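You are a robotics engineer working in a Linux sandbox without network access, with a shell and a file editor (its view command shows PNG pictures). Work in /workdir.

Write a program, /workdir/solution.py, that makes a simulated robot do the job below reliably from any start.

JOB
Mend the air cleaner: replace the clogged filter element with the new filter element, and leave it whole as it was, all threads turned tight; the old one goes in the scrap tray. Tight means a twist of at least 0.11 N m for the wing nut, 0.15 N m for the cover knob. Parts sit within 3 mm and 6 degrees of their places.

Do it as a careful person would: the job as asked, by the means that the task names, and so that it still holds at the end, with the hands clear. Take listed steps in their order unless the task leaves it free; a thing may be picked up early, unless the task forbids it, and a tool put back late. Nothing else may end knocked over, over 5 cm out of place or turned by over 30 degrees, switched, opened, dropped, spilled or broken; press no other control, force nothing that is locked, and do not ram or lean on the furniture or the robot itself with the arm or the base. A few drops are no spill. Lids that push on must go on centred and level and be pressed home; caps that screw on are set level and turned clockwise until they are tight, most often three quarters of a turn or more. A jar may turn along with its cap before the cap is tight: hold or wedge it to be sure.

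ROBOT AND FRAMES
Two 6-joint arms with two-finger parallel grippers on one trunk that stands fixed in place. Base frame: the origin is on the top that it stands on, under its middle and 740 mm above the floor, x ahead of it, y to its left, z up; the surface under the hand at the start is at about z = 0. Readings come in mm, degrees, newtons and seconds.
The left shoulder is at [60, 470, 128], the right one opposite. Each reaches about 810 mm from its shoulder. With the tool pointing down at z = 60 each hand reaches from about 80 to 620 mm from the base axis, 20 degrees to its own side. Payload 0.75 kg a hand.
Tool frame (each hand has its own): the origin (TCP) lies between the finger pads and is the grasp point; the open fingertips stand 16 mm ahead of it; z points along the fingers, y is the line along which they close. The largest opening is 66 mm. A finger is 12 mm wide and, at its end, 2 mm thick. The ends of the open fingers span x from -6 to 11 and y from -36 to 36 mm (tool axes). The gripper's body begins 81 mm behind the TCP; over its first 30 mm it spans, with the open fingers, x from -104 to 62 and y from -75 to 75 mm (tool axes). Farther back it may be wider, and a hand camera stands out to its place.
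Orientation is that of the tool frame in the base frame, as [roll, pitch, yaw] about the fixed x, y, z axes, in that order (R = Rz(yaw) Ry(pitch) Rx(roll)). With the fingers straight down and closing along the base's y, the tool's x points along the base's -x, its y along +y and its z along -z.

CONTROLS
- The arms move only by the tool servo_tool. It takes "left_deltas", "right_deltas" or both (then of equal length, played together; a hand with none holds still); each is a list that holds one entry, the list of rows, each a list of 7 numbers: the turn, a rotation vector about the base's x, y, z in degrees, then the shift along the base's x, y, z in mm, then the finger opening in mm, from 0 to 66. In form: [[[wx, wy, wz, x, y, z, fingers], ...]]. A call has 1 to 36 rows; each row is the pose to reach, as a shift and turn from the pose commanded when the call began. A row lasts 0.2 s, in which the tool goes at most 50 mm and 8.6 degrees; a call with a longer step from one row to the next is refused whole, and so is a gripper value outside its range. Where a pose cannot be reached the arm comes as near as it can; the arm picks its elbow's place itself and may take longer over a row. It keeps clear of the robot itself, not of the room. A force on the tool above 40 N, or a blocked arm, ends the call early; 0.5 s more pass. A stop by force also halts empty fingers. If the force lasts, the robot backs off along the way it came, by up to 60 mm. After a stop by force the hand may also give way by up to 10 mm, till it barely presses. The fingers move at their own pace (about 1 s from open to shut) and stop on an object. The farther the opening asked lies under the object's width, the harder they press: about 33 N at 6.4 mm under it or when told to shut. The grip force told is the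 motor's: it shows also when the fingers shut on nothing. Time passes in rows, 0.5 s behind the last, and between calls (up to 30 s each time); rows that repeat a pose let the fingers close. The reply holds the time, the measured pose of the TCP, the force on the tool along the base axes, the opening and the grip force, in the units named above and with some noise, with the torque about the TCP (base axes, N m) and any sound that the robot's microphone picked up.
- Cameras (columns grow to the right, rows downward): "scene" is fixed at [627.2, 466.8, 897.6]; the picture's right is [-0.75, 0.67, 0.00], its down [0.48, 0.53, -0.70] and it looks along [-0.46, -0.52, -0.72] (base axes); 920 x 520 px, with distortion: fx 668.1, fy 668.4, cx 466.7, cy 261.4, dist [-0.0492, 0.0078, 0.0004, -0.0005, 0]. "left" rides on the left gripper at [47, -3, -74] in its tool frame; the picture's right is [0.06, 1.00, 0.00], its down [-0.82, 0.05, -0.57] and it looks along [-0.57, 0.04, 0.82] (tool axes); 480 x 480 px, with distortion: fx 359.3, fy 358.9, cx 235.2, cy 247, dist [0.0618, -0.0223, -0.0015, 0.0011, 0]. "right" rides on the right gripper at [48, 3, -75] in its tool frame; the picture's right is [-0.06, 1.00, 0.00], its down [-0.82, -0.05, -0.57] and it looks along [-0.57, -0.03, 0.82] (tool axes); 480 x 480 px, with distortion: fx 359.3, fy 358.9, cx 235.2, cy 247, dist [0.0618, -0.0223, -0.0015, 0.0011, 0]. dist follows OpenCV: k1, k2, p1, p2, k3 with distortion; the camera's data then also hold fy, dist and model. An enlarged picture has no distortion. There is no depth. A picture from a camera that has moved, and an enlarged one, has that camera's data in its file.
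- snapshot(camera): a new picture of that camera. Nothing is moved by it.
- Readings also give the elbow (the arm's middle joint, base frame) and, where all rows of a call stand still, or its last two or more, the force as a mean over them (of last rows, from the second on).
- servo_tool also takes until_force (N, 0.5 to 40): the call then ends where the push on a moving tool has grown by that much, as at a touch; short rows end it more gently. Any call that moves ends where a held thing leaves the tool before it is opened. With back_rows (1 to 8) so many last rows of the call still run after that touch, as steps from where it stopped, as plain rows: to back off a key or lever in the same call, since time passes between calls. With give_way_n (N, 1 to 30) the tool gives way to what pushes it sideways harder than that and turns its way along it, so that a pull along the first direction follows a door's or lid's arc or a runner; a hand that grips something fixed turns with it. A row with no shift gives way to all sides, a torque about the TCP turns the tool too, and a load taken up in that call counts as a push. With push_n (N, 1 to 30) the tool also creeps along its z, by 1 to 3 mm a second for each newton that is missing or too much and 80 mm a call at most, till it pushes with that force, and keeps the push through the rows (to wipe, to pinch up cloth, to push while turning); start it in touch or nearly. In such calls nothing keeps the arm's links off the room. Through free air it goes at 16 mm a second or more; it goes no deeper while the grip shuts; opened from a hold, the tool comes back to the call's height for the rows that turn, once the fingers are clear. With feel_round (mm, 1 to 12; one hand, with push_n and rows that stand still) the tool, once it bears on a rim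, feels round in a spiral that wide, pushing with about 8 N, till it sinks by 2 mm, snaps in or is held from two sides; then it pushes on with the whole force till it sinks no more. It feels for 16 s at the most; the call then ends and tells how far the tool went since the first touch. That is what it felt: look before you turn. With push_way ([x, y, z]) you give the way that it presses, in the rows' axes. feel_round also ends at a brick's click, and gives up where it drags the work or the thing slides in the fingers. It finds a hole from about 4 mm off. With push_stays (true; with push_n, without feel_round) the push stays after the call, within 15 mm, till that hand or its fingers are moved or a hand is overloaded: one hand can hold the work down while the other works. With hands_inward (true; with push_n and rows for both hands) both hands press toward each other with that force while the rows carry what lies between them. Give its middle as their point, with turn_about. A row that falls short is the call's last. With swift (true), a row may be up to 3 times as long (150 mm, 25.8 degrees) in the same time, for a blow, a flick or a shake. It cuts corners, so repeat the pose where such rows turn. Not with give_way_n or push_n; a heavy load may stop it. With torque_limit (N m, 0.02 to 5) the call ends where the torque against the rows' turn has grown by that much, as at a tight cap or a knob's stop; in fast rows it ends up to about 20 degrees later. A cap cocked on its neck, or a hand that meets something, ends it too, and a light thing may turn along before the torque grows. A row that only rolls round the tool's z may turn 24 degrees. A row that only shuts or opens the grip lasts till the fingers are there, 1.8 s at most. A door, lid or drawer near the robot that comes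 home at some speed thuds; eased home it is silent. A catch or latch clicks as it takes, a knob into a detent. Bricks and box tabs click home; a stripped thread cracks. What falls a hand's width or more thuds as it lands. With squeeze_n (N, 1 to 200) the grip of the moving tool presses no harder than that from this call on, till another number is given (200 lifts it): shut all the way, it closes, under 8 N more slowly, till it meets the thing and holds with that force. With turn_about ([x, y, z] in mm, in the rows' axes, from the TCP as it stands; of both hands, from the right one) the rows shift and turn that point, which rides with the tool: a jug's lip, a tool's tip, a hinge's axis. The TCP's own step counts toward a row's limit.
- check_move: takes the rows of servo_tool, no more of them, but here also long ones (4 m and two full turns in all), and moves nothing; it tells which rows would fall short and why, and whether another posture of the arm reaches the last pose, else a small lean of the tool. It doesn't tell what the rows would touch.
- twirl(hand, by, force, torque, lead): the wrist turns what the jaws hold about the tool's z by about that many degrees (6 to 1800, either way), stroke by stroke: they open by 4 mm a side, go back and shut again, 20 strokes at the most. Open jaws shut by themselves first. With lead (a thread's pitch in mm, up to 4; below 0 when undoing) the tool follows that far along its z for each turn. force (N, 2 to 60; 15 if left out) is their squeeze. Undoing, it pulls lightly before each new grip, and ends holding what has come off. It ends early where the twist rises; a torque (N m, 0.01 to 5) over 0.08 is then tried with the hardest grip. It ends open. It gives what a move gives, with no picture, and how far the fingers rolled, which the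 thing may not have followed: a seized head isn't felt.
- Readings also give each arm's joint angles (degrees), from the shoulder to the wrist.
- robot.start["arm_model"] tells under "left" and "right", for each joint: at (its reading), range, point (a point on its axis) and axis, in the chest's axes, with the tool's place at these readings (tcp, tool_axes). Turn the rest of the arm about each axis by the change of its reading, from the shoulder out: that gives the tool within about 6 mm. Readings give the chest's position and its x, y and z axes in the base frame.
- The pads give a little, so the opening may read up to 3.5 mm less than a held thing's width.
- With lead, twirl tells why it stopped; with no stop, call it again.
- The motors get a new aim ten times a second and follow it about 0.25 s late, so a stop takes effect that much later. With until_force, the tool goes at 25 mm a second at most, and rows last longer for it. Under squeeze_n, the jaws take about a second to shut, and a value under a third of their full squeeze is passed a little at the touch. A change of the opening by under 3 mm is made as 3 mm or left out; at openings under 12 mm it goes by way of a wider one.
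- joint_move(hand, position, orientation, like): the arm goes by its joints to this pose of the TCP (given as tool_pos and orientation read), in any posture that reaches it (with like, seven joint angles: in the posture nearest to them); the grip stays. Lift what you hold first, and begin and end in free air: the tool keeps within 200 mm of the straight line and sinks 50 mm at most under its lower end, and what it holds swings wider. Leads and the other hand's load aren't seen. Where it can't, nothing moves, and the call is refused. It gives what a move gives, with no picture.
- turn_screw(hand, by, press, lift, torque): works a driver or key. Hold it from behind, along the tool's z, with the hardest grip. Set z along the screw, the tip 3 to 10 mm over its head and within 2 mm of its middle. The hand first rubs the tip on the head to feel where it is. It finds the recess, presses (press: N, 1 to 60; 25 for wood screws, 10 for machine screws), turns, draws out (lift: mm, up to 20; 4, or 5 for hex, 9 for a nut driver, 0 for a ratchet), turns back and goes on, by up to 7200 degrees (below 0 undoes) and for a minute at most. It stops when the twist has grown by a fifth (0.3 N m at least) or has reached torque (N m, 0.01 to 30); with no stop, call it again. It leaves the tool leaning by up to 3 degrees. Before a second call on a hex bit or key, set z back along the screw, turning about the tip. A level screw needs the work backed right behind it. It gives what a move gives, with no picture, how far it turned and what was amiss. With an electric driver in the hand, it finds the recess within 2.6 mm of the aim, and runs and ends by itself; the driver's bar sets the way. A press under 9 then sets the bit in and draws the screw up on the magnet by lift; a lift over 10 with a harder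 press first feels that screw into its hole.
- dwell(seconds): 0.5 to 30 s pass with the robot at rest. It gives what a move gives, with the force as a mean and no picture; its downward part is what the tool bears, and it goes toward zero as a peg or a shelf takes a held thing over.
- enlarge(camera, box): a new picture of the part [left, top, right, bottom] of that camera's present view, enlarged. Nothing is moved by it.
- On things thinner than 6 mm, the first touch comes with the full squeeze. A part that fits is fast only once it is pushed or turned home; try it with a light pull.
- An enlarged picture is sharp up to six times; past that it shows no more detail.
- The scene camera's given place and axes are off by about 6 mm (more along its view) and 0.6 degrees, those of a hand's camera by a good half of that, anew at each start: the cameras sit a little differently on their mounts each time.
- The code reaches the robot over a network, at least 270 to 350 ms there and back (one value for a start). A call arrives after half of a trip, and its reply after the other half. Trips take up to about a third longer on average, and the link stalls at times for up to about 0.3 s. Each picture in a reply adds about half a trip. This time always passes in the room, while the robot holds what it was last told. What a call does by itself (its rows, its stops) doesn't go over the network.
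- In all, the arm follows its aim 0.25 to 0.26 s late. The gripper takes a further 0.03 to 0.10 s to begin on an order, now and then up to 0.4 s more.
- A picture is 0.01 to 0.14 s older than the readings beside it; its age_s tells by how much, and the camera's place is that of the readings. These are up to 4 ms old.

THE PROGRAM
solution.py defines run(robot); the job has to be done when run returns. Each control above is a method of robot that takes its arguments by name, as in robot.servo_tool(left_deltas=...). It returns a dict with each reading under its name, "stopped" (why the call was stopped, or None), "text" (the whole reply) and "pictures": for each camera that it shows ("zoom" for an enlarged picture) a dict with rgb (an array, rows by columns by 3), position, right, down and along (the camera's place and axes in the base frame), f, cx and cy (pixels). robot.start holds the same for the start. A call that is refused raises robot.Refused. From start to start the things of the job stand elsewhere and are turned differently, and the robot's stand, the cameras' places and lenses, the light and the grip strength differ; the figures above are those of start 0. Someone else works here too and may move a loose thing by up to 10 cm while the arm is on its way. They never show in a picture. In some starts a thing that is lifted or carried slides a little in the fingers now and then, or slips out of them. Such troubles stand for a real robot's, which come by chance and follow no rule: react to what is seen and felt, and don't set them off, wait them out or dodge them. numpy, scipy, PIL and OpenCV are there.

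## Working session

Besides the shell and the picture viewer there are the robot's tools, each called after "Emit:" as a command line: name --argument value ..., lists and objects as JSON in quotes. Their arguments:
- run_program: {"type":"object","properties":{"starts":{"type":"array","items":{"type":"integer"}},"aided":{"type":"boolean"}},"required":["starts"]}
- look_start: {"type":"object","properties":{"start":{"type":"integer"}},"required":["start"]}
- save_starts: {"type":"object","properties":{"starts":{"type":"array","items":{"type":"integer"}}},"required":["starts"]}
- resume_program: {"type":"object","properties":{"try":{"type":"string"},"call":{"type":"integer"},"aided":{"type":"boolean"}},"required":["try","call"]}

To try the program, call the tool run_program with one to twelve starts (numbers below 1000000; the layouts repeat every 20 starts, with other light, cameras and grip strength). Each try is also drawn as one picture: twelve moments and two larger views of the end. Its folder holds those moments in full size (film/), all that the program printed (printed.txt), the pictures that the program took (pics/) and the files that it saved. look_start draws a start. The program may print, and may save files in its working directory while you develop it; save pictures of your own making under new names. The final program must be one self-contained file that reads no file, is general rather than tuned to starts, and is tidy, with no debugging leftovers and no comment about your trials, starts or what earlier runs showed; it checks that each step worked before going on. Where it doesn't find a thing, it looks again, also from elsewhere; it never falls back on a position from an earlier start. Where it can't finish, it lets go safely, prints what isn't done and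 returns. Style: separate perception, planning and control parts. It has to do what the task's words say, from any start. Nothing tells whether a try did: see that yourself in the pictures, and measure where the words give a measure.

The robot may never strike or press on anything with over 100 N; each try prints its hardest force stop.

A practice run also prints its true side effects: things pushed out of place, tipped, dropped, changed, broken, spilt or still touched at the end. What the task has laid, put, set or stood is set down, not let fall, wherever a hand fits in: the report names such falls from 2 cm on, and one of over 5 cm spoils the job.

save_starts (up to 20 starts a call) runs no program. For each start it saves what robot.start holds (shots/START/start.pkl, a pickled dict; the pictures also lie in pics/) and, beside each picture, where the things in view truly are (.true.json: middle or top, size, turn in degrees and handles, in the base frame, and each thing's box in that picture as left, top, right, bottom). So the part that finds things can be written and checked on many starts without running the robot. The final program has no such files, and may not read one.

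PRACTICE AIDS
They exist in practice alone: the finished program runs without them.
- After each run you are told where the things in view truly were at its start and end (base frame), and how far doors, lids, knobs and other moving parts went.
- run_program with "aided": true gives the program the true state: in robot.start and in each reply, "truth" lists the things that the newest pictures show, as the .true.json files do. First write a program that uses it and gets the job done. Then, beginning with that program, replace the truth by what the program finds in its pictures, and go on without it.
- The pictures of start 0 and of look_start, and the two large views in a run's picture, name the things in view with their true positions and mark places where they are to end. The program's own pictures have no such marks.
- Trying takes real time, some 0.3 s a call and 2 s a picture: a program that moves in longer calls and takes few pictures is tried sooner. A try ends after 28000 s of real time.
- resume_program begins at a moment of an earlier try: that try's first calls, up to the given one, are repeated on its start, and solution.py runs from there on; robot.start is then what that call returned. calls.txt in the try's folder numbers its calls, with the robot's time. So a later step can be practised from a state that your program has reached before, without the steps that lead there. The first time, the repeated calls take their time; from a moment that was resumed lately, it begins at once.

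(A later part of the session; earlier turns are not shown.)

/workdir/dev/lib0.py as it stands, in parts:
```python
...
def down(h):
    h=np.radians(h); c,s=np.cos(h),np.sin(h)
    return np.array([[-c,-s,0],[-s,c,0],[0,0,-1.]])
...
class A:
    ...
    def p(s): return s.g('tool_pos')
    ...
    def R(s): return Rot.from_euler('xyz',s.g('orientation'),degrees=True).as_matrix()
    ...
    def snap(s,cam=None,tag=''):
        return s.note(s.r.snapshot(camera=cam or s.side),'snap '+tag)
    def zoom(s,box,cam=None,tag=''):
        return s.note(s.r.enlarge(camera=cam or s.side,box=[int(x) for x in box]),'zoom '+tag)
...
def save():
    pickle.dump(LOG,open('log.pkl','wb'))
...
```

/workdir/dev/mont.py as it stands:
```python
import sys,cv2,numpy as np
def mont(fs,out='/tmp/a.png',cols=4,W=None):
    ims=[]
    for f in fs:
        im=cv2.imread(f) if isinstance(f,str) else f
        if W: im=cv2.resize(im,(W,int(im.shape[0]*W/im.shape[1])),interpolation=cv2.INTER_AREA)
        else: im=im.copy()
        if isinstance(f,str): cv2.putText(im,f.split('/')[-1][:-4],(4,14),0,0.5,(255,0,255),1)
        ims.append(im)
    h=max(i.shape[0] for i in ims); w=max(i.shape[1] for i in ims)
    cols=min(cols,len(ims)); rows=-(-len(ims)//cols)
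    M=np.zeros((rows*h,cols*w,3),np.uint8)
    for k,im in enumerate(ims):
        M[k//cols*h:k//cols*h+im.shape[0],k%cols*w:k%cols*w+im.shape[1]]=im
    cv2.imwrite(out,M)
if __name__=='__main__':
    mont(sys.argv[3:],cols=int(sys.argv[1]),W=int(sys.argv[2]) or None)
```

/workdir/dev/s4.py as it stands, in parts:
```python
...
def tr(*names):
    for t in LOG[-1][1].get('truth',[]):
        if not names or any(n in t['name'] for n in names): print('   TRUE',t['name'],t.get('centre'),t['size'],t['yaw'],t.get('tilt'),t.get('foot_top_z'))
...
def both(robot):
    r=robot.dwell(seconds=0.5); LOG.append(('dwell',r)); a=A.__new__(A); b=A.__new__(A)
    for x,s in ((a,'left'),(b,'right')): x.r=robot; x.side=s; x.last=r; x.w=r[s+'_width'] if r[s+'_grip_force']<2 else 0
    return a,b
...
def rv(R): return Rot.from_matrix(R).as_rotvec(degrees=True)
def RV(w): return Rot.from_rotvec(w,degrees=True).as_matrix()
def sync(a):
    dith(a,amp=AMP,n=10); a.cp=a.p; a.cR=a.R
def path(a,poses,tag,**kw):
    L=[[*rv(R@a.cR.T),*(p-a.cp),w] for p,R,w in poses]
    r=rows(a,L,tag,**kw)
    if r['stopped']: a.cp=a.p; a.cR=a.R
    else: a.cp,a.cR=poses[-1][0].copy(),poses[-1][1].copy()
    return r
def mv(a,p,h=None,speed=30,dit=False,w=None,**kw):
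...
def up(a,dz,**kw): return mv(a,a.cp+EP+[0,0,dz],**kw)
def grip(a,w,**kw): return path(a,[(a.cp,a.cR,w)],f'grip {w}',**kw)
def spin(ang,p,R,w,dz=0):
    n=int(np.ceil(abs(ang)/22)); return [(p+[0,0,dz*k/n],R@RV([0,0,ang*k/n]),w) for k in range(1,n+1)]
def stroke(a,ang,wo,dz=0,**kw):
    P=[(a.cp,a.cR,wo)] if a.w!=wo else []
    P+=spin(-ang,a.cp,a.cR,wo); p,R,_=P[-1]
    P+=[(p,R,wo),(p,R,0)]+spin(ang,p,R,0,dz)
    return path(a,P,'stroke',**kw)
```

View /tmp/a.png

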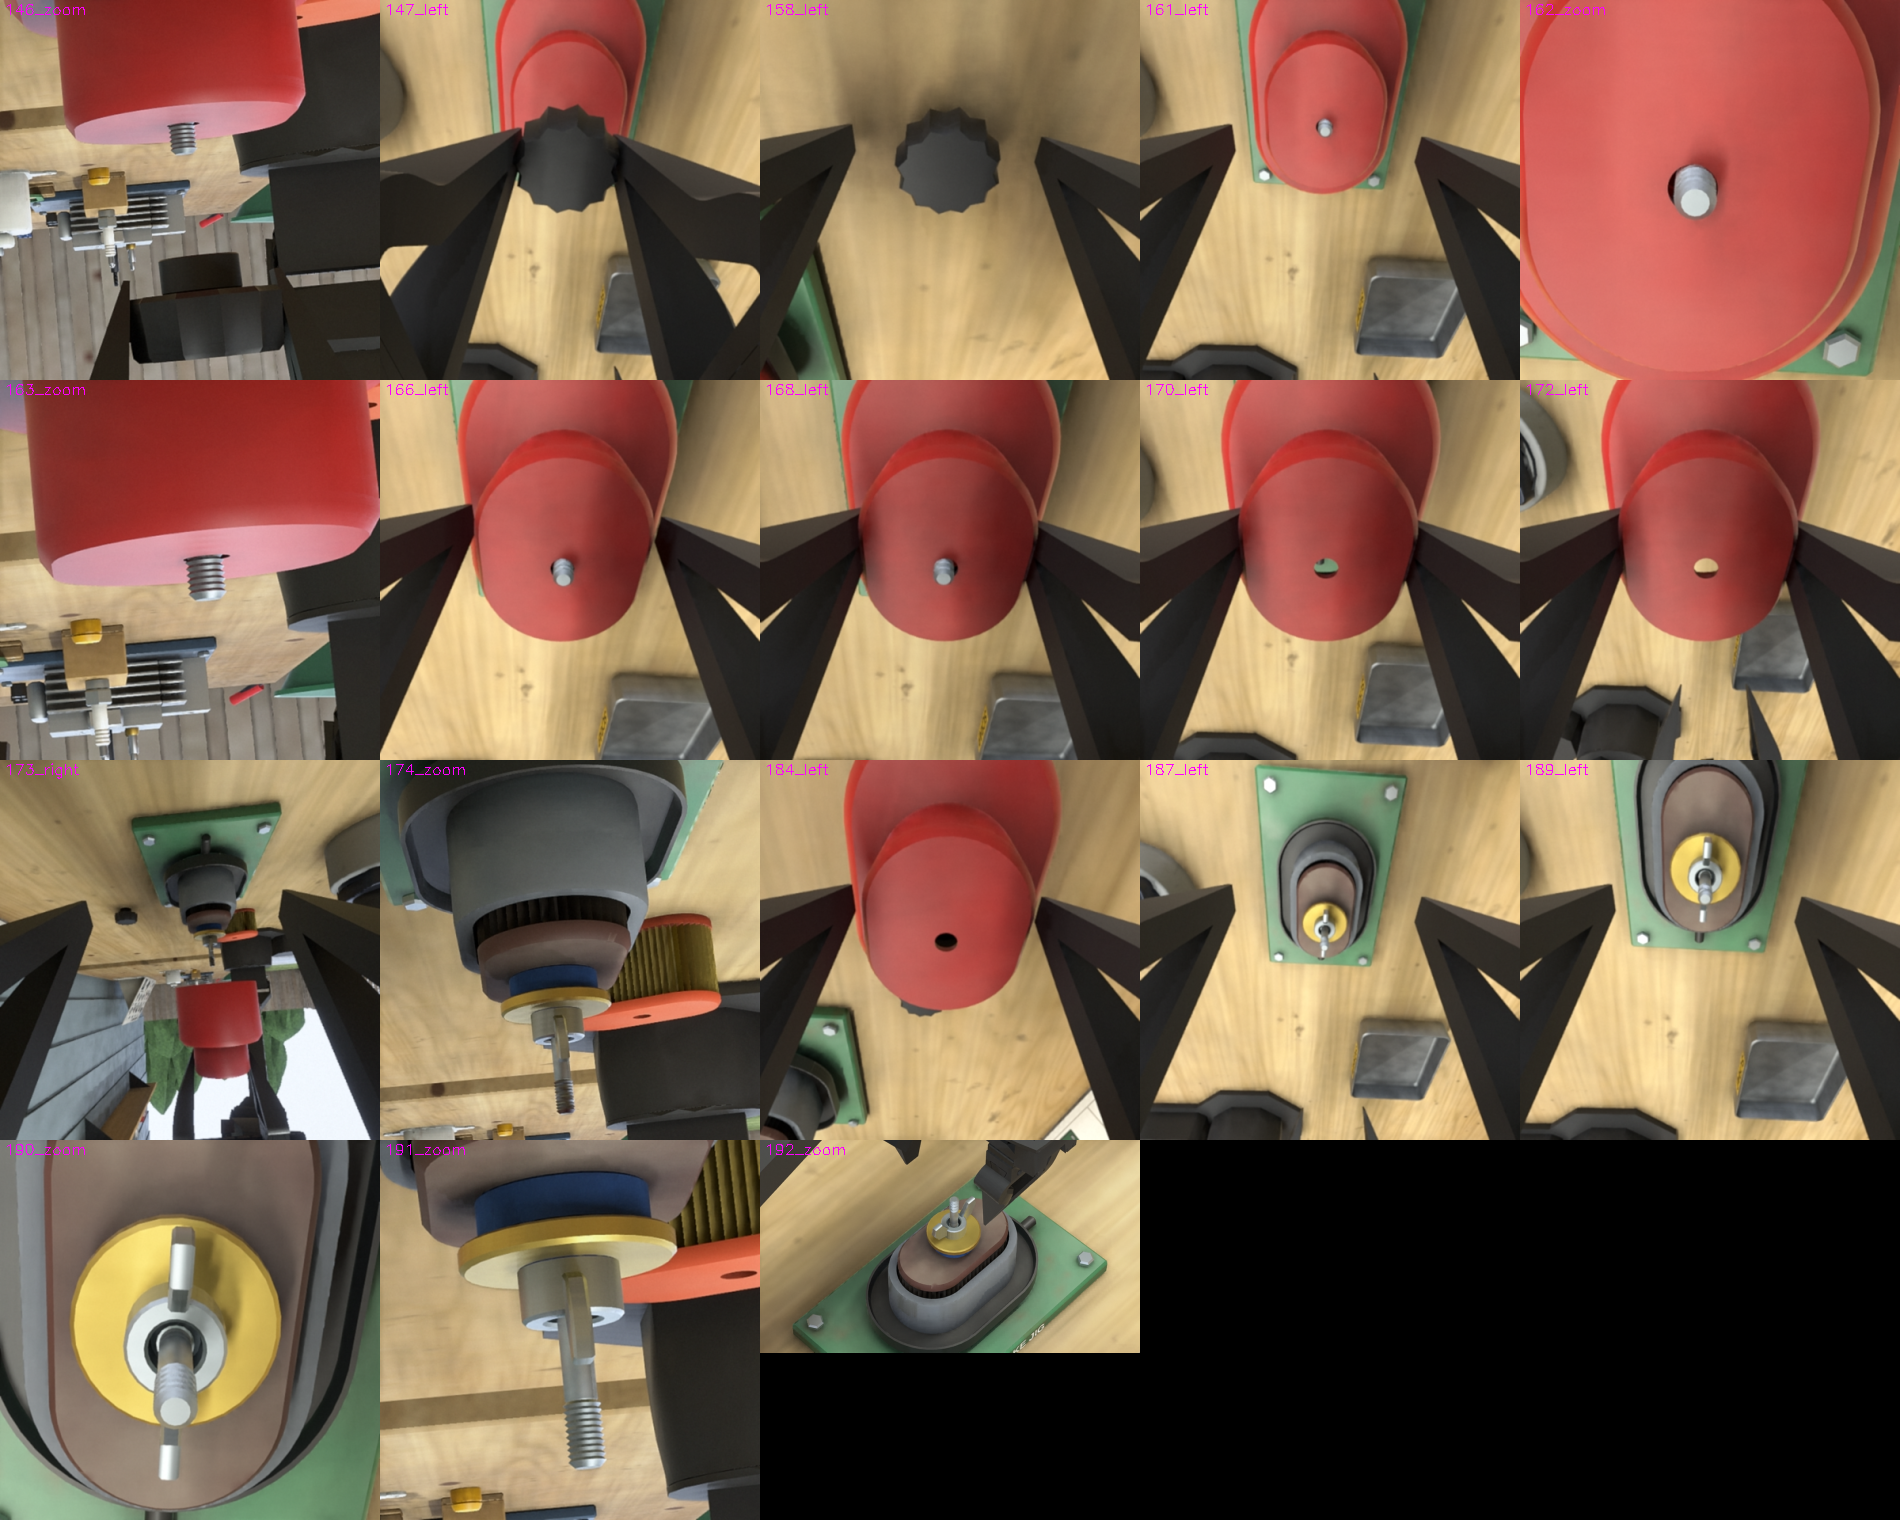

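```bash
cd /workdir
cat > dev/e.py <<'EOF'
EP=np.array([0.5,8.6,1.7])
def run(robot):
    try:
        a,b=both(robot)
        a.cp=C+[0,0,150]-EP; a.cR=ER.T@down(-90)
        mv(a,C+[0,0,111],0,w=52,dit=True); a.snap(); b.zoom([230,200,300,270])
        grip(a,0); a.snap(); b.zoom([230,200,300,270])
        path(a,spin(90,a.cp,a.cR@RV([0,0,0]),0)[:0]+spin(-90,a.cp,a.cR,0),'turn',torque_limit=1.0); b.zoom([230,200,300,270]); tr('wing')
        path(a,[(a.cp,a.cR,52)]+spin(180,a.cp,a.cR,52)+[(a.cp,a.cR@RV([0,0,180]),52),(a.cp,a.cR@RV([0,0,180]),0)],'back'); a.snap()
        for k in range(16):
            if k==0: path(a,spin(-180,a.cp,a.cR,0,0.6),'turn')
            else: stroke(a,-180,52,dz=0.6)
            if k<3: continue
            z0=a.p[2]
            up(a,12); dz=a.p[2]-z0
            b.zoom([230,200,300,270]); tr('wing')
            if dz>3: break
            up(a,-12)
        up(a,30,speed=8); b.zoom([230,200,300,270]); a.snap(); a.zoom([160,60,320,220]); tr('wing','washer')
    finally: save()
EOF
cat dev/lib0.py dev/s4.py dev/e.py > solution.py
```

```text
(no output)
```

Emit:
resume_program --try "runs/009_start4" --call 156 --aided true

```text
refused: call: 1 to 155 in that try
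```

```bash
cd /workdir; d=$(ls -d runs/* | tail -1); echo $d; cut -c1-200 $d/printed.txt | sed 's/  */ /g' | grep -v "true\|zoom\|snap\|leaf\|scrap" | head -12; python3 dev/mont.py 5 380 $(ls $d/pics/*.png | tail -n +5 | head -6) $(ls $d/pics/*.png | tail -4)
```

```text
runs/009_start4
2 grip 46 t 267.5 p [177.2 9.6 149.8] o [178.2 3.6 177. ] F [ 0.8 -0.8 -5.6] T [-0.24 -0.05 -0.01] w 46.0 0.0 
3 mv [180. 20. 141.] t 272.2 p [179.9 10.8 138.1] o [-178.6 2.5 -122.8] F [ 1.8 -7.5 2.4] T [ 0.3 0.1 -0.03] w 46.0 0.1 
refused row 2 steps farther than a row can; nothing moved
4 stroke t 278.8 p [178.4 12.4 143.7] o [-178.2 2.6 -123.7] F [-3.6 13.6 -4.5] T [-0.25 -0.05 -0.02] w 32.0 22.9 
5 mv [180. 20. 152.67] t 279.9 p [178.5 12.2 151.6] o [-178.3 2.6 -123.4] F [-2.9 9.7 -4.1] T [-0.19 -0.17 -0.03] w 32.0 22.9 
 TRUE cover knob [178.0, 19.0, 140.0] [36.0, 36.0, 22.0] 82.0 3 [128.0, 152.0]
7 mv [180. 20. 172.67] t 285.0 p [178.8 11.2 162.1] o [177.3 0.1 87.2] F [ 0.6 -3.8 -3.3] T [ 0.01 -0.09 0.04] w 32.0 22.9 
 TRUE new filter element [121.0, 232.0, 23.0] [83.0, 45.0, 46.0] 24.0 0 [0.0, 46.0]
 TRUE air cleaner cover [180.0, 20.0, 68.0] [118.0, 76.0, 84.0] -90.0 0 [26.0, 110.0]
 TRUE cover knob [179.0, 21.0, 151.0] [36.0, 36.0, 22.0] -67.0 2 [139.0, 163.0]
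10 mv [300. 150. 170.] t 288.1 p [301. 138.5 168. ] o [177.8 1.1 87.3] F [ 7.3 -9.6 2. ] T [0.27 0.04 0.02] w 32.0 22.7 
11 mv [300. 150. 45.] t 292.1 p [297.3 143. 44. ] o [177.6 1.5 86.9] F [ 2.5 -2.9 -2.8] T [-0.05 0.02 0.01] w 32.0 22.6 
```

View /tmp/a.png

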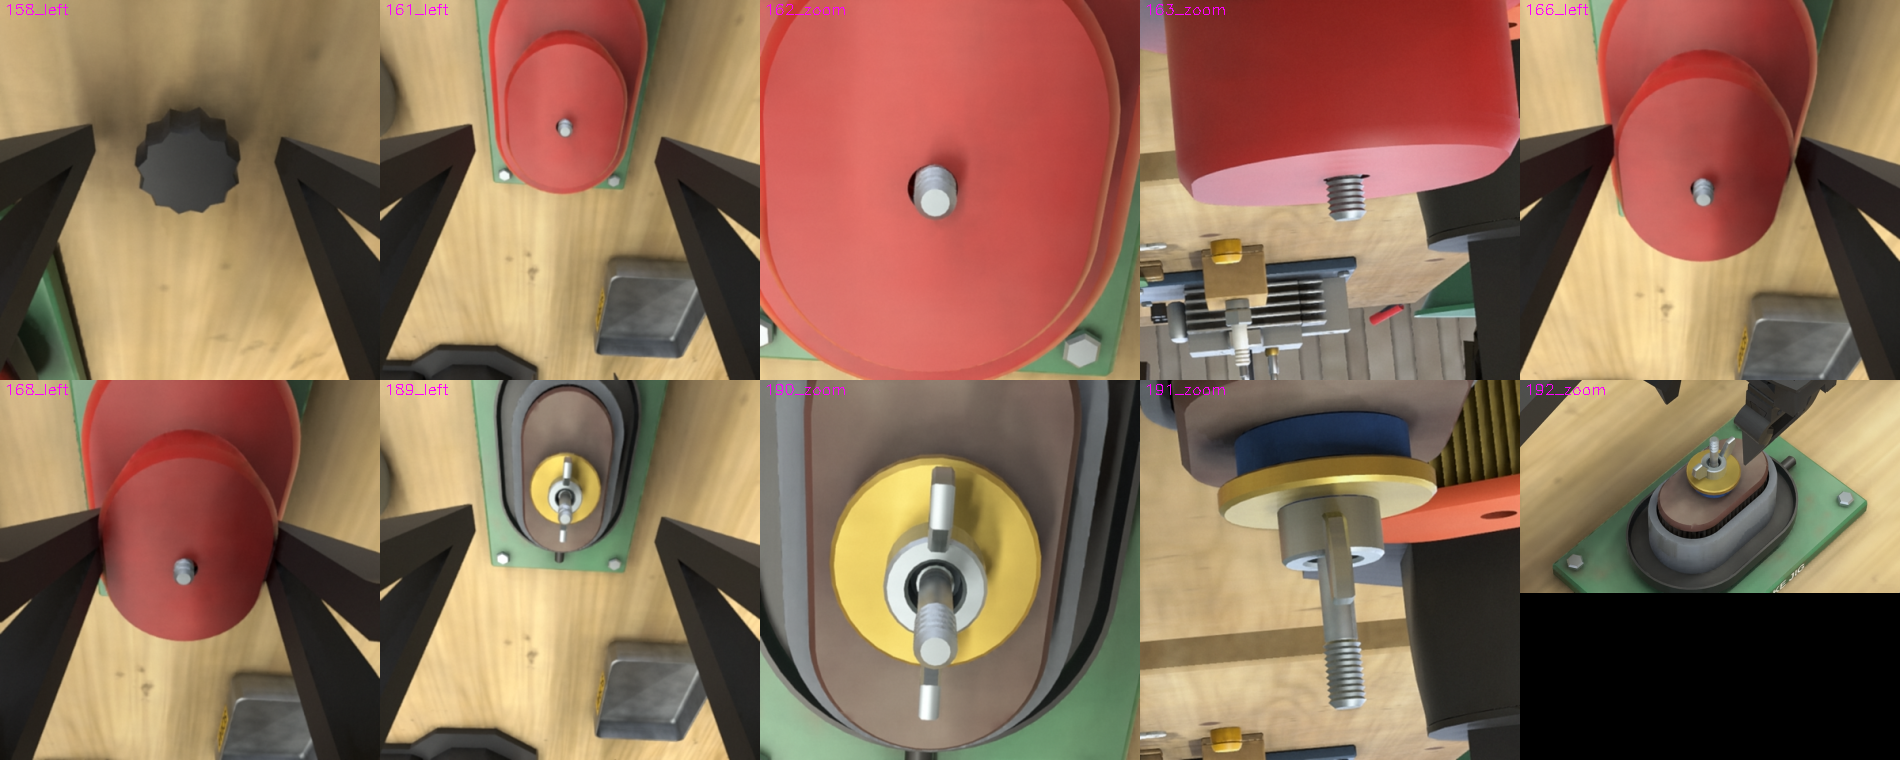

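Emit:
resume_program --try "runs/009_start4" --call 155 --aided true

```text
start 4: the program ran to its end; ended at 388 s after 21 calls; force stops 1, the hardest at 40 N; side effects: none; picture: runs/010_start4/film.png
truly, at the start (base frame, mm): new filter element middle [121.0, 232.0, 23.0], turned 24.0 degrees; air cleaner cover middle [180.0, 20.0, 68.0], turned -90.0 degrees; cover knob middle [180.0, 20.0, 121.0], turned -90.0 degrees; scrap top [300.0, -250.0, 4.0], turned -90.0 degrees; scrap tray middle [300.0, -250.0, 15.0], turned -90.0 degrees; leaflet middle [571.0, -17.0, 133.0], turned -96.0 degrees
truly, at the end (base frame, mm): new filter element middle [121.0, 232.0, 23.0], turned 24.0 degrees; foam sleeve middle [180.0, 20.0, 43.0], turned -90.0 degrees; sealing washer middle [180.0, 20.0, 76.0], turned -90.0 degrees; wide washer middle [180.0, 20.0, 82.0], turned -90.0 degrees; air cleaner cover middle [309.0, 246.0, 42.0], turned -89.0 degrees; wing nut middle [180.0, 20.0, 95.0], turned -91.0 degrees; cover knob middle [300.0, 148.0, 11.0], turned -66.0 degrees; clogged filter element middle [180.0, 20.0, 49.0], turned -90.0 degrees; scrap top [300.0, -250.0, 4.0], turned -90.0 degrees; scrap tray middle [300.0, -250.0, 15.0], turned -90.0 degrees; leaflet middle [571.0, -17.0, 133.0], turned -96.0 degrees
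2 mv [180.  20. 111.] t 351.3 p [179.   13.2 105.6] o [178.8   3.8 176.9] F [-0.5  1.5 -4.3] T [-0.26 -0.06 -0.01] w 52.0 0.0  
      true [179.5  21.8 107.3]
3 snap 
4 zoom 
5 grip 0 t 354.2 p [178.4  11.2 106.8] o [179.3   3.7 176.9] F [ 1.2 -2.4 -0.5] T [-0.01 -0.15 -0.04] w 36.6 23.4  
6 snap 
7 zoom 
8 turn t 357.1 p [178.9  12.7 107.3] o [-178.     1.8  -93. ] F [-1.9  7.8 -3.6] T [-0.46 -0.28  0.01] w 35.4 19.7  
9 zoom 
   TRUE wing nut [180.0, 20.0, 93.0] [38.0, 16.0, 18.0] -23.0 0 [84.0, 102.0]
10 back t 361.9 p [178.4  11.9 104.5] o [177.3   0.5  86.8] F [ 1.5 -7.9 -0.4] T [-0.08 -0.07  0.  ] w 14.5 23.3  
11 snap 
12 turn t 365.0 p [178.7  10.8 107.8] o [-178.     1.3  -93.7] F [ -2.5   5.2 -10.6] T [-0.37 -0.18 -0.03] w 14.3 23.2  
13 stroke t 371.1 p [178.9  10.9 106.8] o [-177.9    1.3  -93.6] F [ -1.2   5.8 -10.6] T [-0.4  -0.11 -0.04] w 14.3 22.7  
14 stroke t 377.3 p [178.9  11.1 108.2] o [-178.     1.4  -93.7] F [ -1.4   7.5 -11.7] T [-0.42 -0.12 -0.02] w 14.4 22.9  
15 stroke t 383.4 p [178.9  11.2 108.3] o [-178.     1.4  -93.5] F [ -1.7   7.3 -11.9] T [-0.39 -0.1  -0.04] w 14.3 23.1  
16 mv [180.   20.  125.4] t 384.4 p [179.2  13.2 115.1] o [-178.2    2.3  -92.9] F [  0.3   2.2 -11.7] T [-0.23 -0.14 -0.03] w 5.3 22.8  
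      true [179.7  21.8 116.8]
17 zoom 
   TRUE wing nut [180.0, 20.0, 95.0] [38.0, 16.0, 18.0] -91.0 0 [86.0, 104.0]
18 mv [180.   20.  155.4] t 386.8 p [179.   15.  122.7] o [-178.9    4.5  -92.8] F [-0.7  1.7  3.9] T [-0.22 -0.06  0.02] w 5.5 22.8 stopped in row 4 (left hand): the force on the tool passed its limit at 40 N (the readings are from after the stop); the commanded pose is now the measured one 
      true [179.5  23.6 124.4]
19 zoom 
20 snap 
21 zoom 
   TRUE wide washer [180.0, 20.0, 82.0] [35.0, 35.0, 4.0] -90.0 0 [80.0, 84.0]
   TRUE wing nut [180.0, 20.0, 95.0] [38.0, 16.0, 18.0] -91.0 0 [86.0, 104.0]
```

```bash
cd /workdir; d=$(ls -d runs/* | tail -1); echo $d; cut -c1-200 $d/printed.txt | sed 's/  */ /g' | grep -v "true\|zoom\|snap\|leaf\|scrap" | head -12; python3 dev/mont.py 5 380 $(ls $d/pics/*.png | tail -n +2 | head -6) $(ls $d/pics/*.png | tail -4)
```

```text
runs/010_start4
2 mv [180. 20. 111.] t 351.3 p [179. 13.2 105.6] o [178.8 3.8 176.9] F [-0.5 1.5 -4.3] T [-0.26 -0.06 -0.01] w 52.0 0.0 
5 grip 0 t 354.2 p [178.4 11.2 106.8] o [179.3 3.7 176.9] F [ 1.2 -2.4 -0.5] T [-0.01 -0.15 -0.04] w 36.6 23.4 
8 turn t 357.1 p [178.9 12.7 107.3] o [-178. 1.8 -93. ] F [-1.9 7.8 -3.6] T [-0.46 -0.28 0.01] w 35.4 19.7 
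 TRUE wing nut [180.0, 20.0, 93.0] [38.0, 16.0, 18.0] -23.0 0 [84.0, 102.0]
10 back t 361.9 p [178.4 11.9 104.5] o [177.3 0.5 86.8] F [ 1.5 -7.9 -0.4] T [-0.08 -0.07 0. ] w 14.5 23.3 
12 turn t 365.0 p [178.7 10.8 107.8] o [-178. 1.3 -93.7] F [ -2.5 5.2 -10.6] T [-0.37 -0.18 -0.03] w 14.3 23.2 
13 stroke t 371.1 p [178.9 10.9 106.8] o [-177.9 1.3 -93.6] F [ -1.2 5.8 -10.6] T [-0.4 -0.11 -0.04] w 14.3 22.7 
14 stroke t 377.3 p [178.9 11.1 108.2] o [-178. 1.4 -93.7] F [ -1.4 7.5 -11.7] T [-0.42 -0.12 -0.02] w 14.4 22.9 
15 stroke t 383.4 p [178.9 11.2 108.3] o [-178. 1.4 -93.5] F [ -1.7 7.3 -11.9] T [-0.39 -0.1 -0.04] w 14.3 23.1 
16 mv [180. 20. 125.4] t 384.4 p [179.2 13.2 115.1] o [-178.2 2.3 -92.9] F [ 0.3 2.2 -11.7] T [-0.23 -0.14 -0.03] w 5.3 22.8 
 TRUE wing nut [180.0, 20.0, 95.0] [38.0, 16.0, 18.0] -91.0 0 [86.0, 104.0]
18 mv [180. 20. 155.4] t 386.8 p [179. 15. 122.7] o [-178.9 4.5 -92.8] F [-0.7 1.7 3.9] T [-0.22 -0.06 0.02] w 5.5 22.8 stopped in row 4 (left hand): the force on the tool passed its limi
```

View /tmp/a.png

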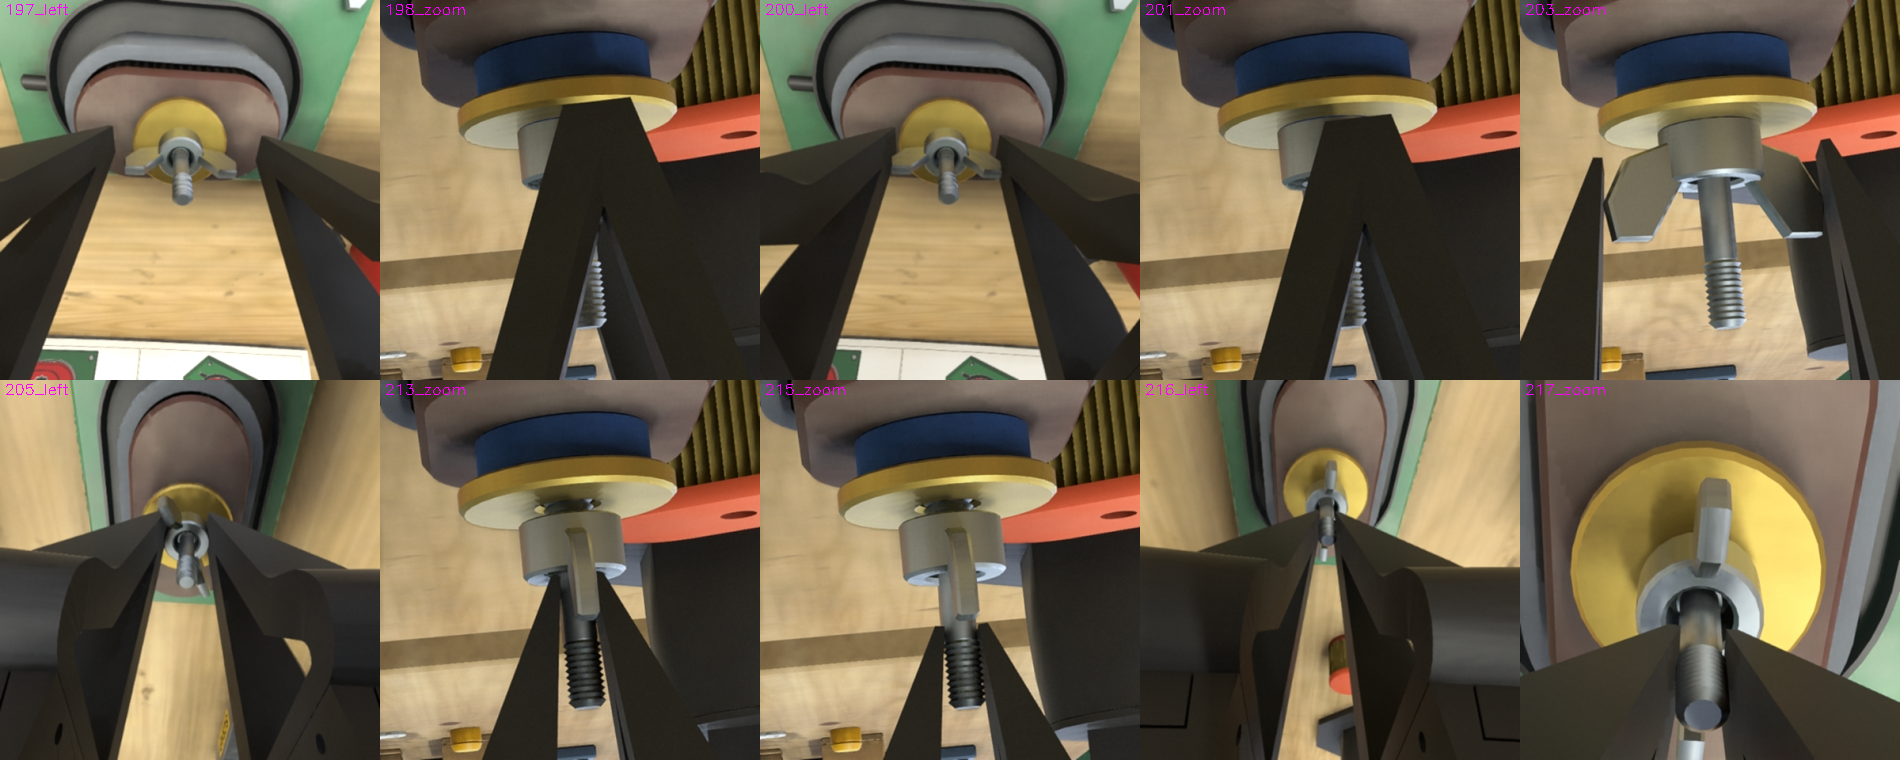

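```bash
cd /workdir; cat >> dev/s4.py <<'EOF'
def glide(a,p,h=None,gaps=(16,6,0),w=None):
    p=np.array(p,float); Rt=a.cR if h is None else ER.T@down(h)
    mv(a,p+[0,0,gaps[0]+14],h,w=w); mv(a,p+[0,0,gaps[0]],speed=7)
    for g in gaps[1:]:
        lag=a.cp-a.p; lR=a.cR@a.R.T
        t=p+[0,0,g]-EP+lag; R=lR@Rt; d=t-a.cp; o=rv(R@a.cR.T)
        path(a,[(a.cp+d*k/2,RV(o*k/2)@a.cR,a.w) for k in (1,2)],'glide'); print('      true',a.p+EP,'want',p+[0,0,g])
def park(a,K,z,wo,name):
    K=np.array(K,float); mv(a,[*K,a.cp[2]]); glide(a,[*K,z],-90,gaps=(10,-1.5)); grip(a,wo); a.snap(); tr(name); up(a,150)
EOF
cat > dev/e.py <<'EOF'
EP=np.array([0.5,8.6,-3.5])
def run(robot):
    try:
        a,b=both(robot)
        a.cp=a.p; a.cR=a.R
        grip(a,50); up(a,25); sync(a)
        glide(a,C+[0,0,103.5],-90); a.snap(); 
        for k in range(16):
            grip(a,0)
            path(a,spin(-180,a.cp,a.cR,0,0.6),'turn')
            z0=a.p[2]
            if k>=2:
                up(a,15); dz=a.p[2]-z0
                b.zoom([230,200,300,270]); tr('wing')
                if dz>3: break
                up(a,-15)
            path(a,[(a.cp,a.cR,50)]+spin(180,a.cp,a.cR,50),'back')
        up(a,35,speed=8); b.zoom([230,200,300,270]); mv(a,a.cp+EP,-90); a.snap(); a.zoom([160,60,320,220]); tr('wing','washer')
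        park(a,[240,170],17.5,50,'wing')
        glide(a,C+[0,0,96],-90); a.snap(); b.zoom([230,200,300,270]); grip(a,0); b.zoom([230,200,300,270]); up(a,55,speed=6); a.snap(); b.zoom([230,200,300,270]); tr('washer')
        park(a,[230,240],16,50,'wide')
        glide(a,C+[0,0,90],-90); a.snap(); grip(a,0); b.zoom([230,200,300,270]); up(a,62,speed=6); a.snap(); b.zoom([230,200,300,270]); tr('washer')
        park(a,[230,310],18,66,'seal')
        glide(a,C+[0,0,66],-90); a.snap(); b.zoom([200,140,320,260]); grip(a,0,squeeze_n=8); a.snap(); b.zoom([200,140,320,260]); up(a,50,speed=6);  b.zoom([200,140,320,260]); tr('foam','clog'); up(a,60,speed=8); a.snap(); b.snap(); tr('foam','clog')
    finally: save()
EOF
cat dev/lib0.py dev/s4.py dev/e.py > solution.py; tail -1 runs/010_start4/calls.txt
```

```text
176 388.1 s enlarge
```

Emit:
resume_program --try "runs/010_start4" --call 176 --aided true

```text
start 4: the program crashed; ended at 398 s after 7 calls; force stops 1, the hardest at 40 N; side effects: none; picture: runs/011_start4/film.png
truly, at the start (base frame, mm): new filter element middle [121.0, 232.0, 23.0], turned 24.0 degrees; air cleaner cover middle [180.0, 20.0, 68.0], turned -90.0 degrees; cover knob middle [180.0, 20.0, 121.0], turned -90.0 degrees; scrap top [300.0, -250.0, 4.0], turned -90.0 degrees; scrap tray middle [300.0, -250.0, 15.0], turned -90.0 degrees; leaflet middle [571.0, -17.0, 133.0], turned -96.0 degrees
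truly, at the end (base frame, mm): new filter element middle [121.0, 232.0, 23.0], turned 24.0 degrees; foam sleeve middle [180.0, 20.0, 43.0], turned -90.0 degrees; sealing washer middle [180.0, 20.0, 76.0], turned -90.0 degrees; wide washer middle [180.0, 20.0, 82.0], turned -90.0 degrees; air cleaner cover middle [309.0, 246.0, 42.0], turned -89.0 degrees; wing nut middle [180.0, 20.0, 95.0], turned -91.0 degrees; cover knob middle [300.0, 148.0, 11.0], turned -66.0 degrees; clogged filter element middle [180.0, 20.0, 49.0], turned -90.0 degrees; scrap top [300.0, -250.0, 4.0], turned -90.0 degrees; scrap tray middle [300.0, -250.0, 15.0], turned -90.0 degrees; leaflet middle [571.0, -17.0, 133.0], turned -96.0 degrees
2 grip 50 t 391.3 p [179.3  14.9 122.6] o [-178.8    4.5  -92.8] F [-0.2  1.1  0.8] T [0.23 0.11 0.03] w 49.8 0.0  
3 mv [179.8  23.5 144.2] t 392.4 p [179.4  15.  140. ] o [-179.     5.2  -92.7] F [-1.2  3.7 -4.1] T [-0.19 -0.06  0.03] w 49.8 0.1  
      true [179.9  23.6 136.5]
4 dith  [0 0 0] [0 0 0] t 395.4 p [180.1  15.7 140.3] o [-179.1    4.9  -92.8] F [-0.5  2.  -3.9] T [-0.23 -0.08 -0.01] w 49.8 0.0  
5 mv [180.   20.  133.5] t 396.7 p [179.6  15.3 140.8] o [-178.3    4.6  -81. ] F [ 0.2 -1.6 -1. ] T [ 0.14  0.03 -0.02] w 49.8 0.1  
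      true [180.1  23.9 137.3]
6 mv [180.   20.  119.5] t 397.9 p [179.9  13.8 132.6] o [-178.2    3.9  -81.1] F [ 1.8 -9.4  3.8] T [0.24 0.06 0.01] w 49.8 0.0  
      true [180.4  22.4 129.1]
Traceback (most recent call last):
  File "solution.py", line 142, in run
    glide(a,C+[0,0,103.5],-90); a.snap();
    ~~~~~^^^^^^^^^^^^^^^^^^^^^
  File "solution.py", line 133, in glide
    path(a,[(a.cp+d*k/2,RV(o*k/2)@a.cR,a.w) for k in (1,2)],'glide'); print('      true',a.p+EP,'want',p+[0,0,g])
    ~~~~^^^^^^^^^^^^^^^^^^^^^^^^^^^^^^^^^^^^^^^^^^^^^^^^^^^^^^^^^^^^
  File "solution.py", line 105, in path
    r=rows(a,L,tag,**kw)
  File "solution.py", line 91, in rows
    return a.note(a.r.servo_tool(**{a.side+'_deltas':[[[float(x) for x in r] for r in L]]},**kw),tag)
                  ~~~~~~~~~~~~~~^^^^^^^^^^^^^^^^^^^^^^^^^^^^^^^^^^^^^^^^^^^^^^^^^^^^^^^^^^^^^^^^
Refused: row 1 steps farther than a row can; nothing moved
```

```bash
cd /workdir; d=$(ls -d runs/* | tail -1); echo $d; cut -c1-200 $d/printed.txt | sed 's/  */ /g; s/ o \[[^]]*\]//; s/ T \[[^]]*\]//' | grep -v "true.*\]$\|zoom\|snap\|leaf\|scrap" | head -90;  grep want $d/printed.txt | sed 's/  */ /g'; python3 dev/mont.py 6 320 $(ls $d/pics/*.png | tail -23)
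```

```text
runs/011_start4
2 grip 50 t 391.3 p [179.3 14.9 122.6] F [-0.2 1.1 0.8] w 49.8 0.0 
3 mv [179.8 23.5 144.2] t 392.4 p [179.4 15. 140. ] F [-1.2 3.7 -4.1] w 49.8 0.1 
4 dith [0 0 0] [0 0 0] t 395.4 p [180.1 15.7 140.3] F [-0.5 2. -3.9] w 49.8 0.0 
5 mv [180. 20. 133.5] t 396.7 p [179.6 15.3 140.8] F [ 0.2 -1.6 -1. ] w 49.8 0.1 
6 mv [180. 20. 119.5] t 397.9 p [179.9 13.8 132.6] F [ 1.8 -9.4 3.8] w 49.8 0.0 
Traceback (most recent call last):
 File "solution.py", line 142, in run
 File "solution.py", line 133, in glide
 path(a,[(a.cp+d*k/2,RV(o*k/2)@a.cR,a.w) for k in (1,2)],'glide'); print(' true',a.p+EP,'want',p+[0,0,g])
 ~~~~^^^^^^^^^^^^^^^^^^^^^^^^^^^^^^^^^^^^^^^^^^^^^^^^^^^^^^^^^^^^
 File "solution.py", line 105, in path
 r=rows(a,L,tag,**kw)
 File "solution.py", line 91, in rows
 return a.note(a.r.servo_tool(**{a.side+'_deltas':[[[float(x) for x in r] for r in L]]},**kw),tag)
 ~~~~~~~~~~~~~~^^^^^^^^^^^^^^^^^^^^^^^^^^^^^^^^^^^^^^^^^^^^^^^^^^^^^^^^^^^^^^^^
Refused: row 1 steps farther than a row can; nothing moved
 path(a,[(a.cp+d*k/2,RV(o*k/2)@a.cR,a.w) for k in (1,2)],'glide'); print(' true',a.p+EP,'want',p+[0,0,g])
```

View /tmp/a.png

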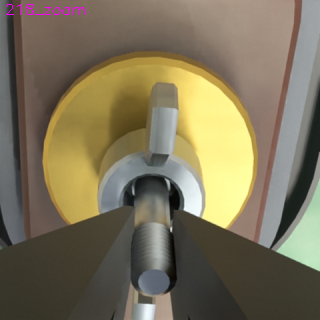

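```bash
cd /workdir; sed -i 's/grip(a,50); up(a,25); sync(a)/grip(a,50); up(a,25); mv(a,a.cp+EP,0); sync(a)/; s/mv(a,a.cp+EP,-90); a.snap()/mv(a,a.cp+EP,0); mv(a,a.cp+EP,-90); a.snap()/' dev/e.py; cat dev/lib0.py dev/s4.py dev/e.py > solution.py; cat > dev/show.sh <<'EOF'
d=$(ls -d /workdir/runs/* | tail -1); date; echo $d; cut -c1-220 $d/printed.txt | sed 's/  */ /g; s/ o \[[^]]*\]//; s/ T \[[^]]*\]//' | grep -v "true.*\]$\|zoom\|snap\|leaf\|scrap"
EOF
```

```text
(no output)
```

Emit:
resume_program --try "runs/010_start4" --call 176 --aided true

```text
start 4: the program ran to its end; ended at 514 s after 82 calls; force stops 2, the hardest at 40 N; side effects: ac foam is still touched; picture: runs/012_start4/film.png
truly, at the start (base frame, mm): new filter element middle [121.0, 232.0, 23.0], turned 24.0 degrees; air cleaner cover middle [180.0, 20.0, 68.0], turned -90.0 degrees; cover knob middle [180.0, 20.0, 121.0], turned -90.0 degrees; scrap top [300.0, -250.0, 4.0], turned -90.0 degrees; scrap tray middle [300.0, -250.0, 15.0], turned -90.0 degrees; leaflet middle [571.0, -17.0, 133.0], turned -96.0 degrees
truly, at the end (base frame, mm): new filter element middle [121.0, 232.0, 23.0], turned 24.0 degrees; foam sleeve middle [181.0, 20.0, 138.0], turned -90.0 degrees; sealing washer middle [180.0, 21.0, 76.0], turned -60.0 degrees; wide washer middle [179.0, 20.0, 82.0], turned -38.0 degrees; air cleaner cover middle [314.0, 246.0, 42.0], turned -89.0 degrees; wing nut middle [180.0, 20.0, 97.0], turned 91.0 degrees; cover knob middle [300.0, 148.0, 11.0], turned -66.0 degrees; clogged filter element middle [180.0, 21.0, 49.0], turned -90.0 degrees; scrap top [300.0, -250.0, 4.0], turned -90.0 degrees; scrap tray middle [300.0, -250.0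, 15.0], turned -90.0 degrees; leaflet middle [571.0, -17.0, 133.0], turned -96.0 degrees
0.0 17.9 stopped in row 4 (left hand): the held thing left the tool; the commanded pose is now the measured one 
      true [195.8 117.4 108.2]
63 mv [230. 310.  42.] t 489.6 p [227.4 299.1  48.2] o [177.3   1.4  86.7] F [ 5.9 -5.5 -1.2] T [ 0.21  0.12 -0.01] w 0.0 18.1  
      true [227.9 307.7  44.7]
64 mv [230. 310.  28.] t 490.8 p [229.2 298.9  37.9] o [176.8   1.9  86.7] F [ 0.3 -1.3  4.8] T [ 0.22  0.13 -0.03] w 0.0 18.1  
      true [229.7 307.5  34.4]
65 glide t 492.2 p [228.8 301.   20. ] o [177.4   1.5  87. ] F [-0.3 -0.5  4.2] T [0.14 0.14 0.05] w 0.0 17.9  
      true [229.3 309.6  16.5] want [230.  310.   16.5]
66 grip 66 t 494.0 p [229.4 302.   19.1] o [177.5   1.4  86.9] F [ 2.3 -2.3  2. ] T [0.21 0.19 0.  ] w 66.0 0.1  
67 snap 
   TRUE sealing washer [181.0, 20.0, 76.0] [28.0, 28.0, 8.0] -60.0 0 [72.0, 80.0]
68 mv [230.3 312.5 160.1] t 496.3 p [228.5 304.8 161.1] o [178.1   0.6  87.2] F [ 0.7  0.1 -4.6] T [-0.05 -0.2  -0.02] w 66.0 0.0  
      true [229.  313.4 157.6]
69 mv [180.  20.  96.] t 499.4 p [177.9  14.1  98.1] o [177.4   1.1  86.7] F [-2.6 12.3 -2.3] T [-0.28  0.01  0.02] w 66.0 0.1  
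      true [178.4  22.7  94.6]
70 mv [180.  20.  82.] t 500.7 p [178.6  10.8  90.1] o [177.2   1.6  86.6] F [ 0.3 -2.3  4.9] T [0.27 0.13 0.  ] w 66.0 0.2  
      true [179.1  19.4  86.6]
71 glide t 502.0 p [179.3  10.4  74.8] o [177.1   1.5  86.9] F [ 0.1 -1.7  4.7] T [0.24 0.15 0.04] w 66.0 0.0  
      true [179.8  19.   71.3] want [180.  20.  72.]
72 glide t 503.2 p [179.7  11.8  68.3] o [177.3   1.   86.8] F [-2.   5.6  0.8] T [-0.29 -0.02  0.02] w 66.0 0.1  
      true [180.2  20.4  64.8] want [180.  20.  66.]
73 snap 
74 zoom 
75 grip 0 t 506.1 p [179.8  12.   67.9] o [177.4   0.9  86.9] F [-0.5 -1.1  3.6] T [ 0.09 -0.15  0.03] w 57.4 6.7  
76 snap 
77 zoom 
78 mv [181.1  21.6 112.1] t 509.8 p [179.5  13.4 102.1] o [178.   -0.9  87. ] F [ 0.5 -1.  -6.2] T [-0.32 -0.04 -0.01] w 57.4 6.8  
      true [180.   22.   98.6]
79 zoom 
   TRUE foam sleeve [181.0, 22.0, 78.0] [96.0, 58.0, 34.0] -90.0 2 [59.0, 96.0]
   TRUE clogged filter element [180.0, 21.0, 49.0] [83.0, 45.0, 46.0] -90.0 0 [26.0, 72.0]
80 mv [181.1  21.6 172.1] t 512.8 p [180.9  12.9 161.6] o [177.9  -0.9  87.1] F [ 1.  -1.6 -5.5] T [-0.29 -0.04  0.04] w 57.4 6.4  
      true [181.4  21.5 158.1]
81 snap 
82 snap 
   TRUE foam sleeve [181.0, 20.0, 138.0] [96.0, 58.0, 34.0] -90.0 2 [119.0, 156.0]
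   TRUE clogged filter element [180.0, 21.0, 49.0] [83.0, 45.0, 46.0] -90.0 0 [26.0, 72.0]
```

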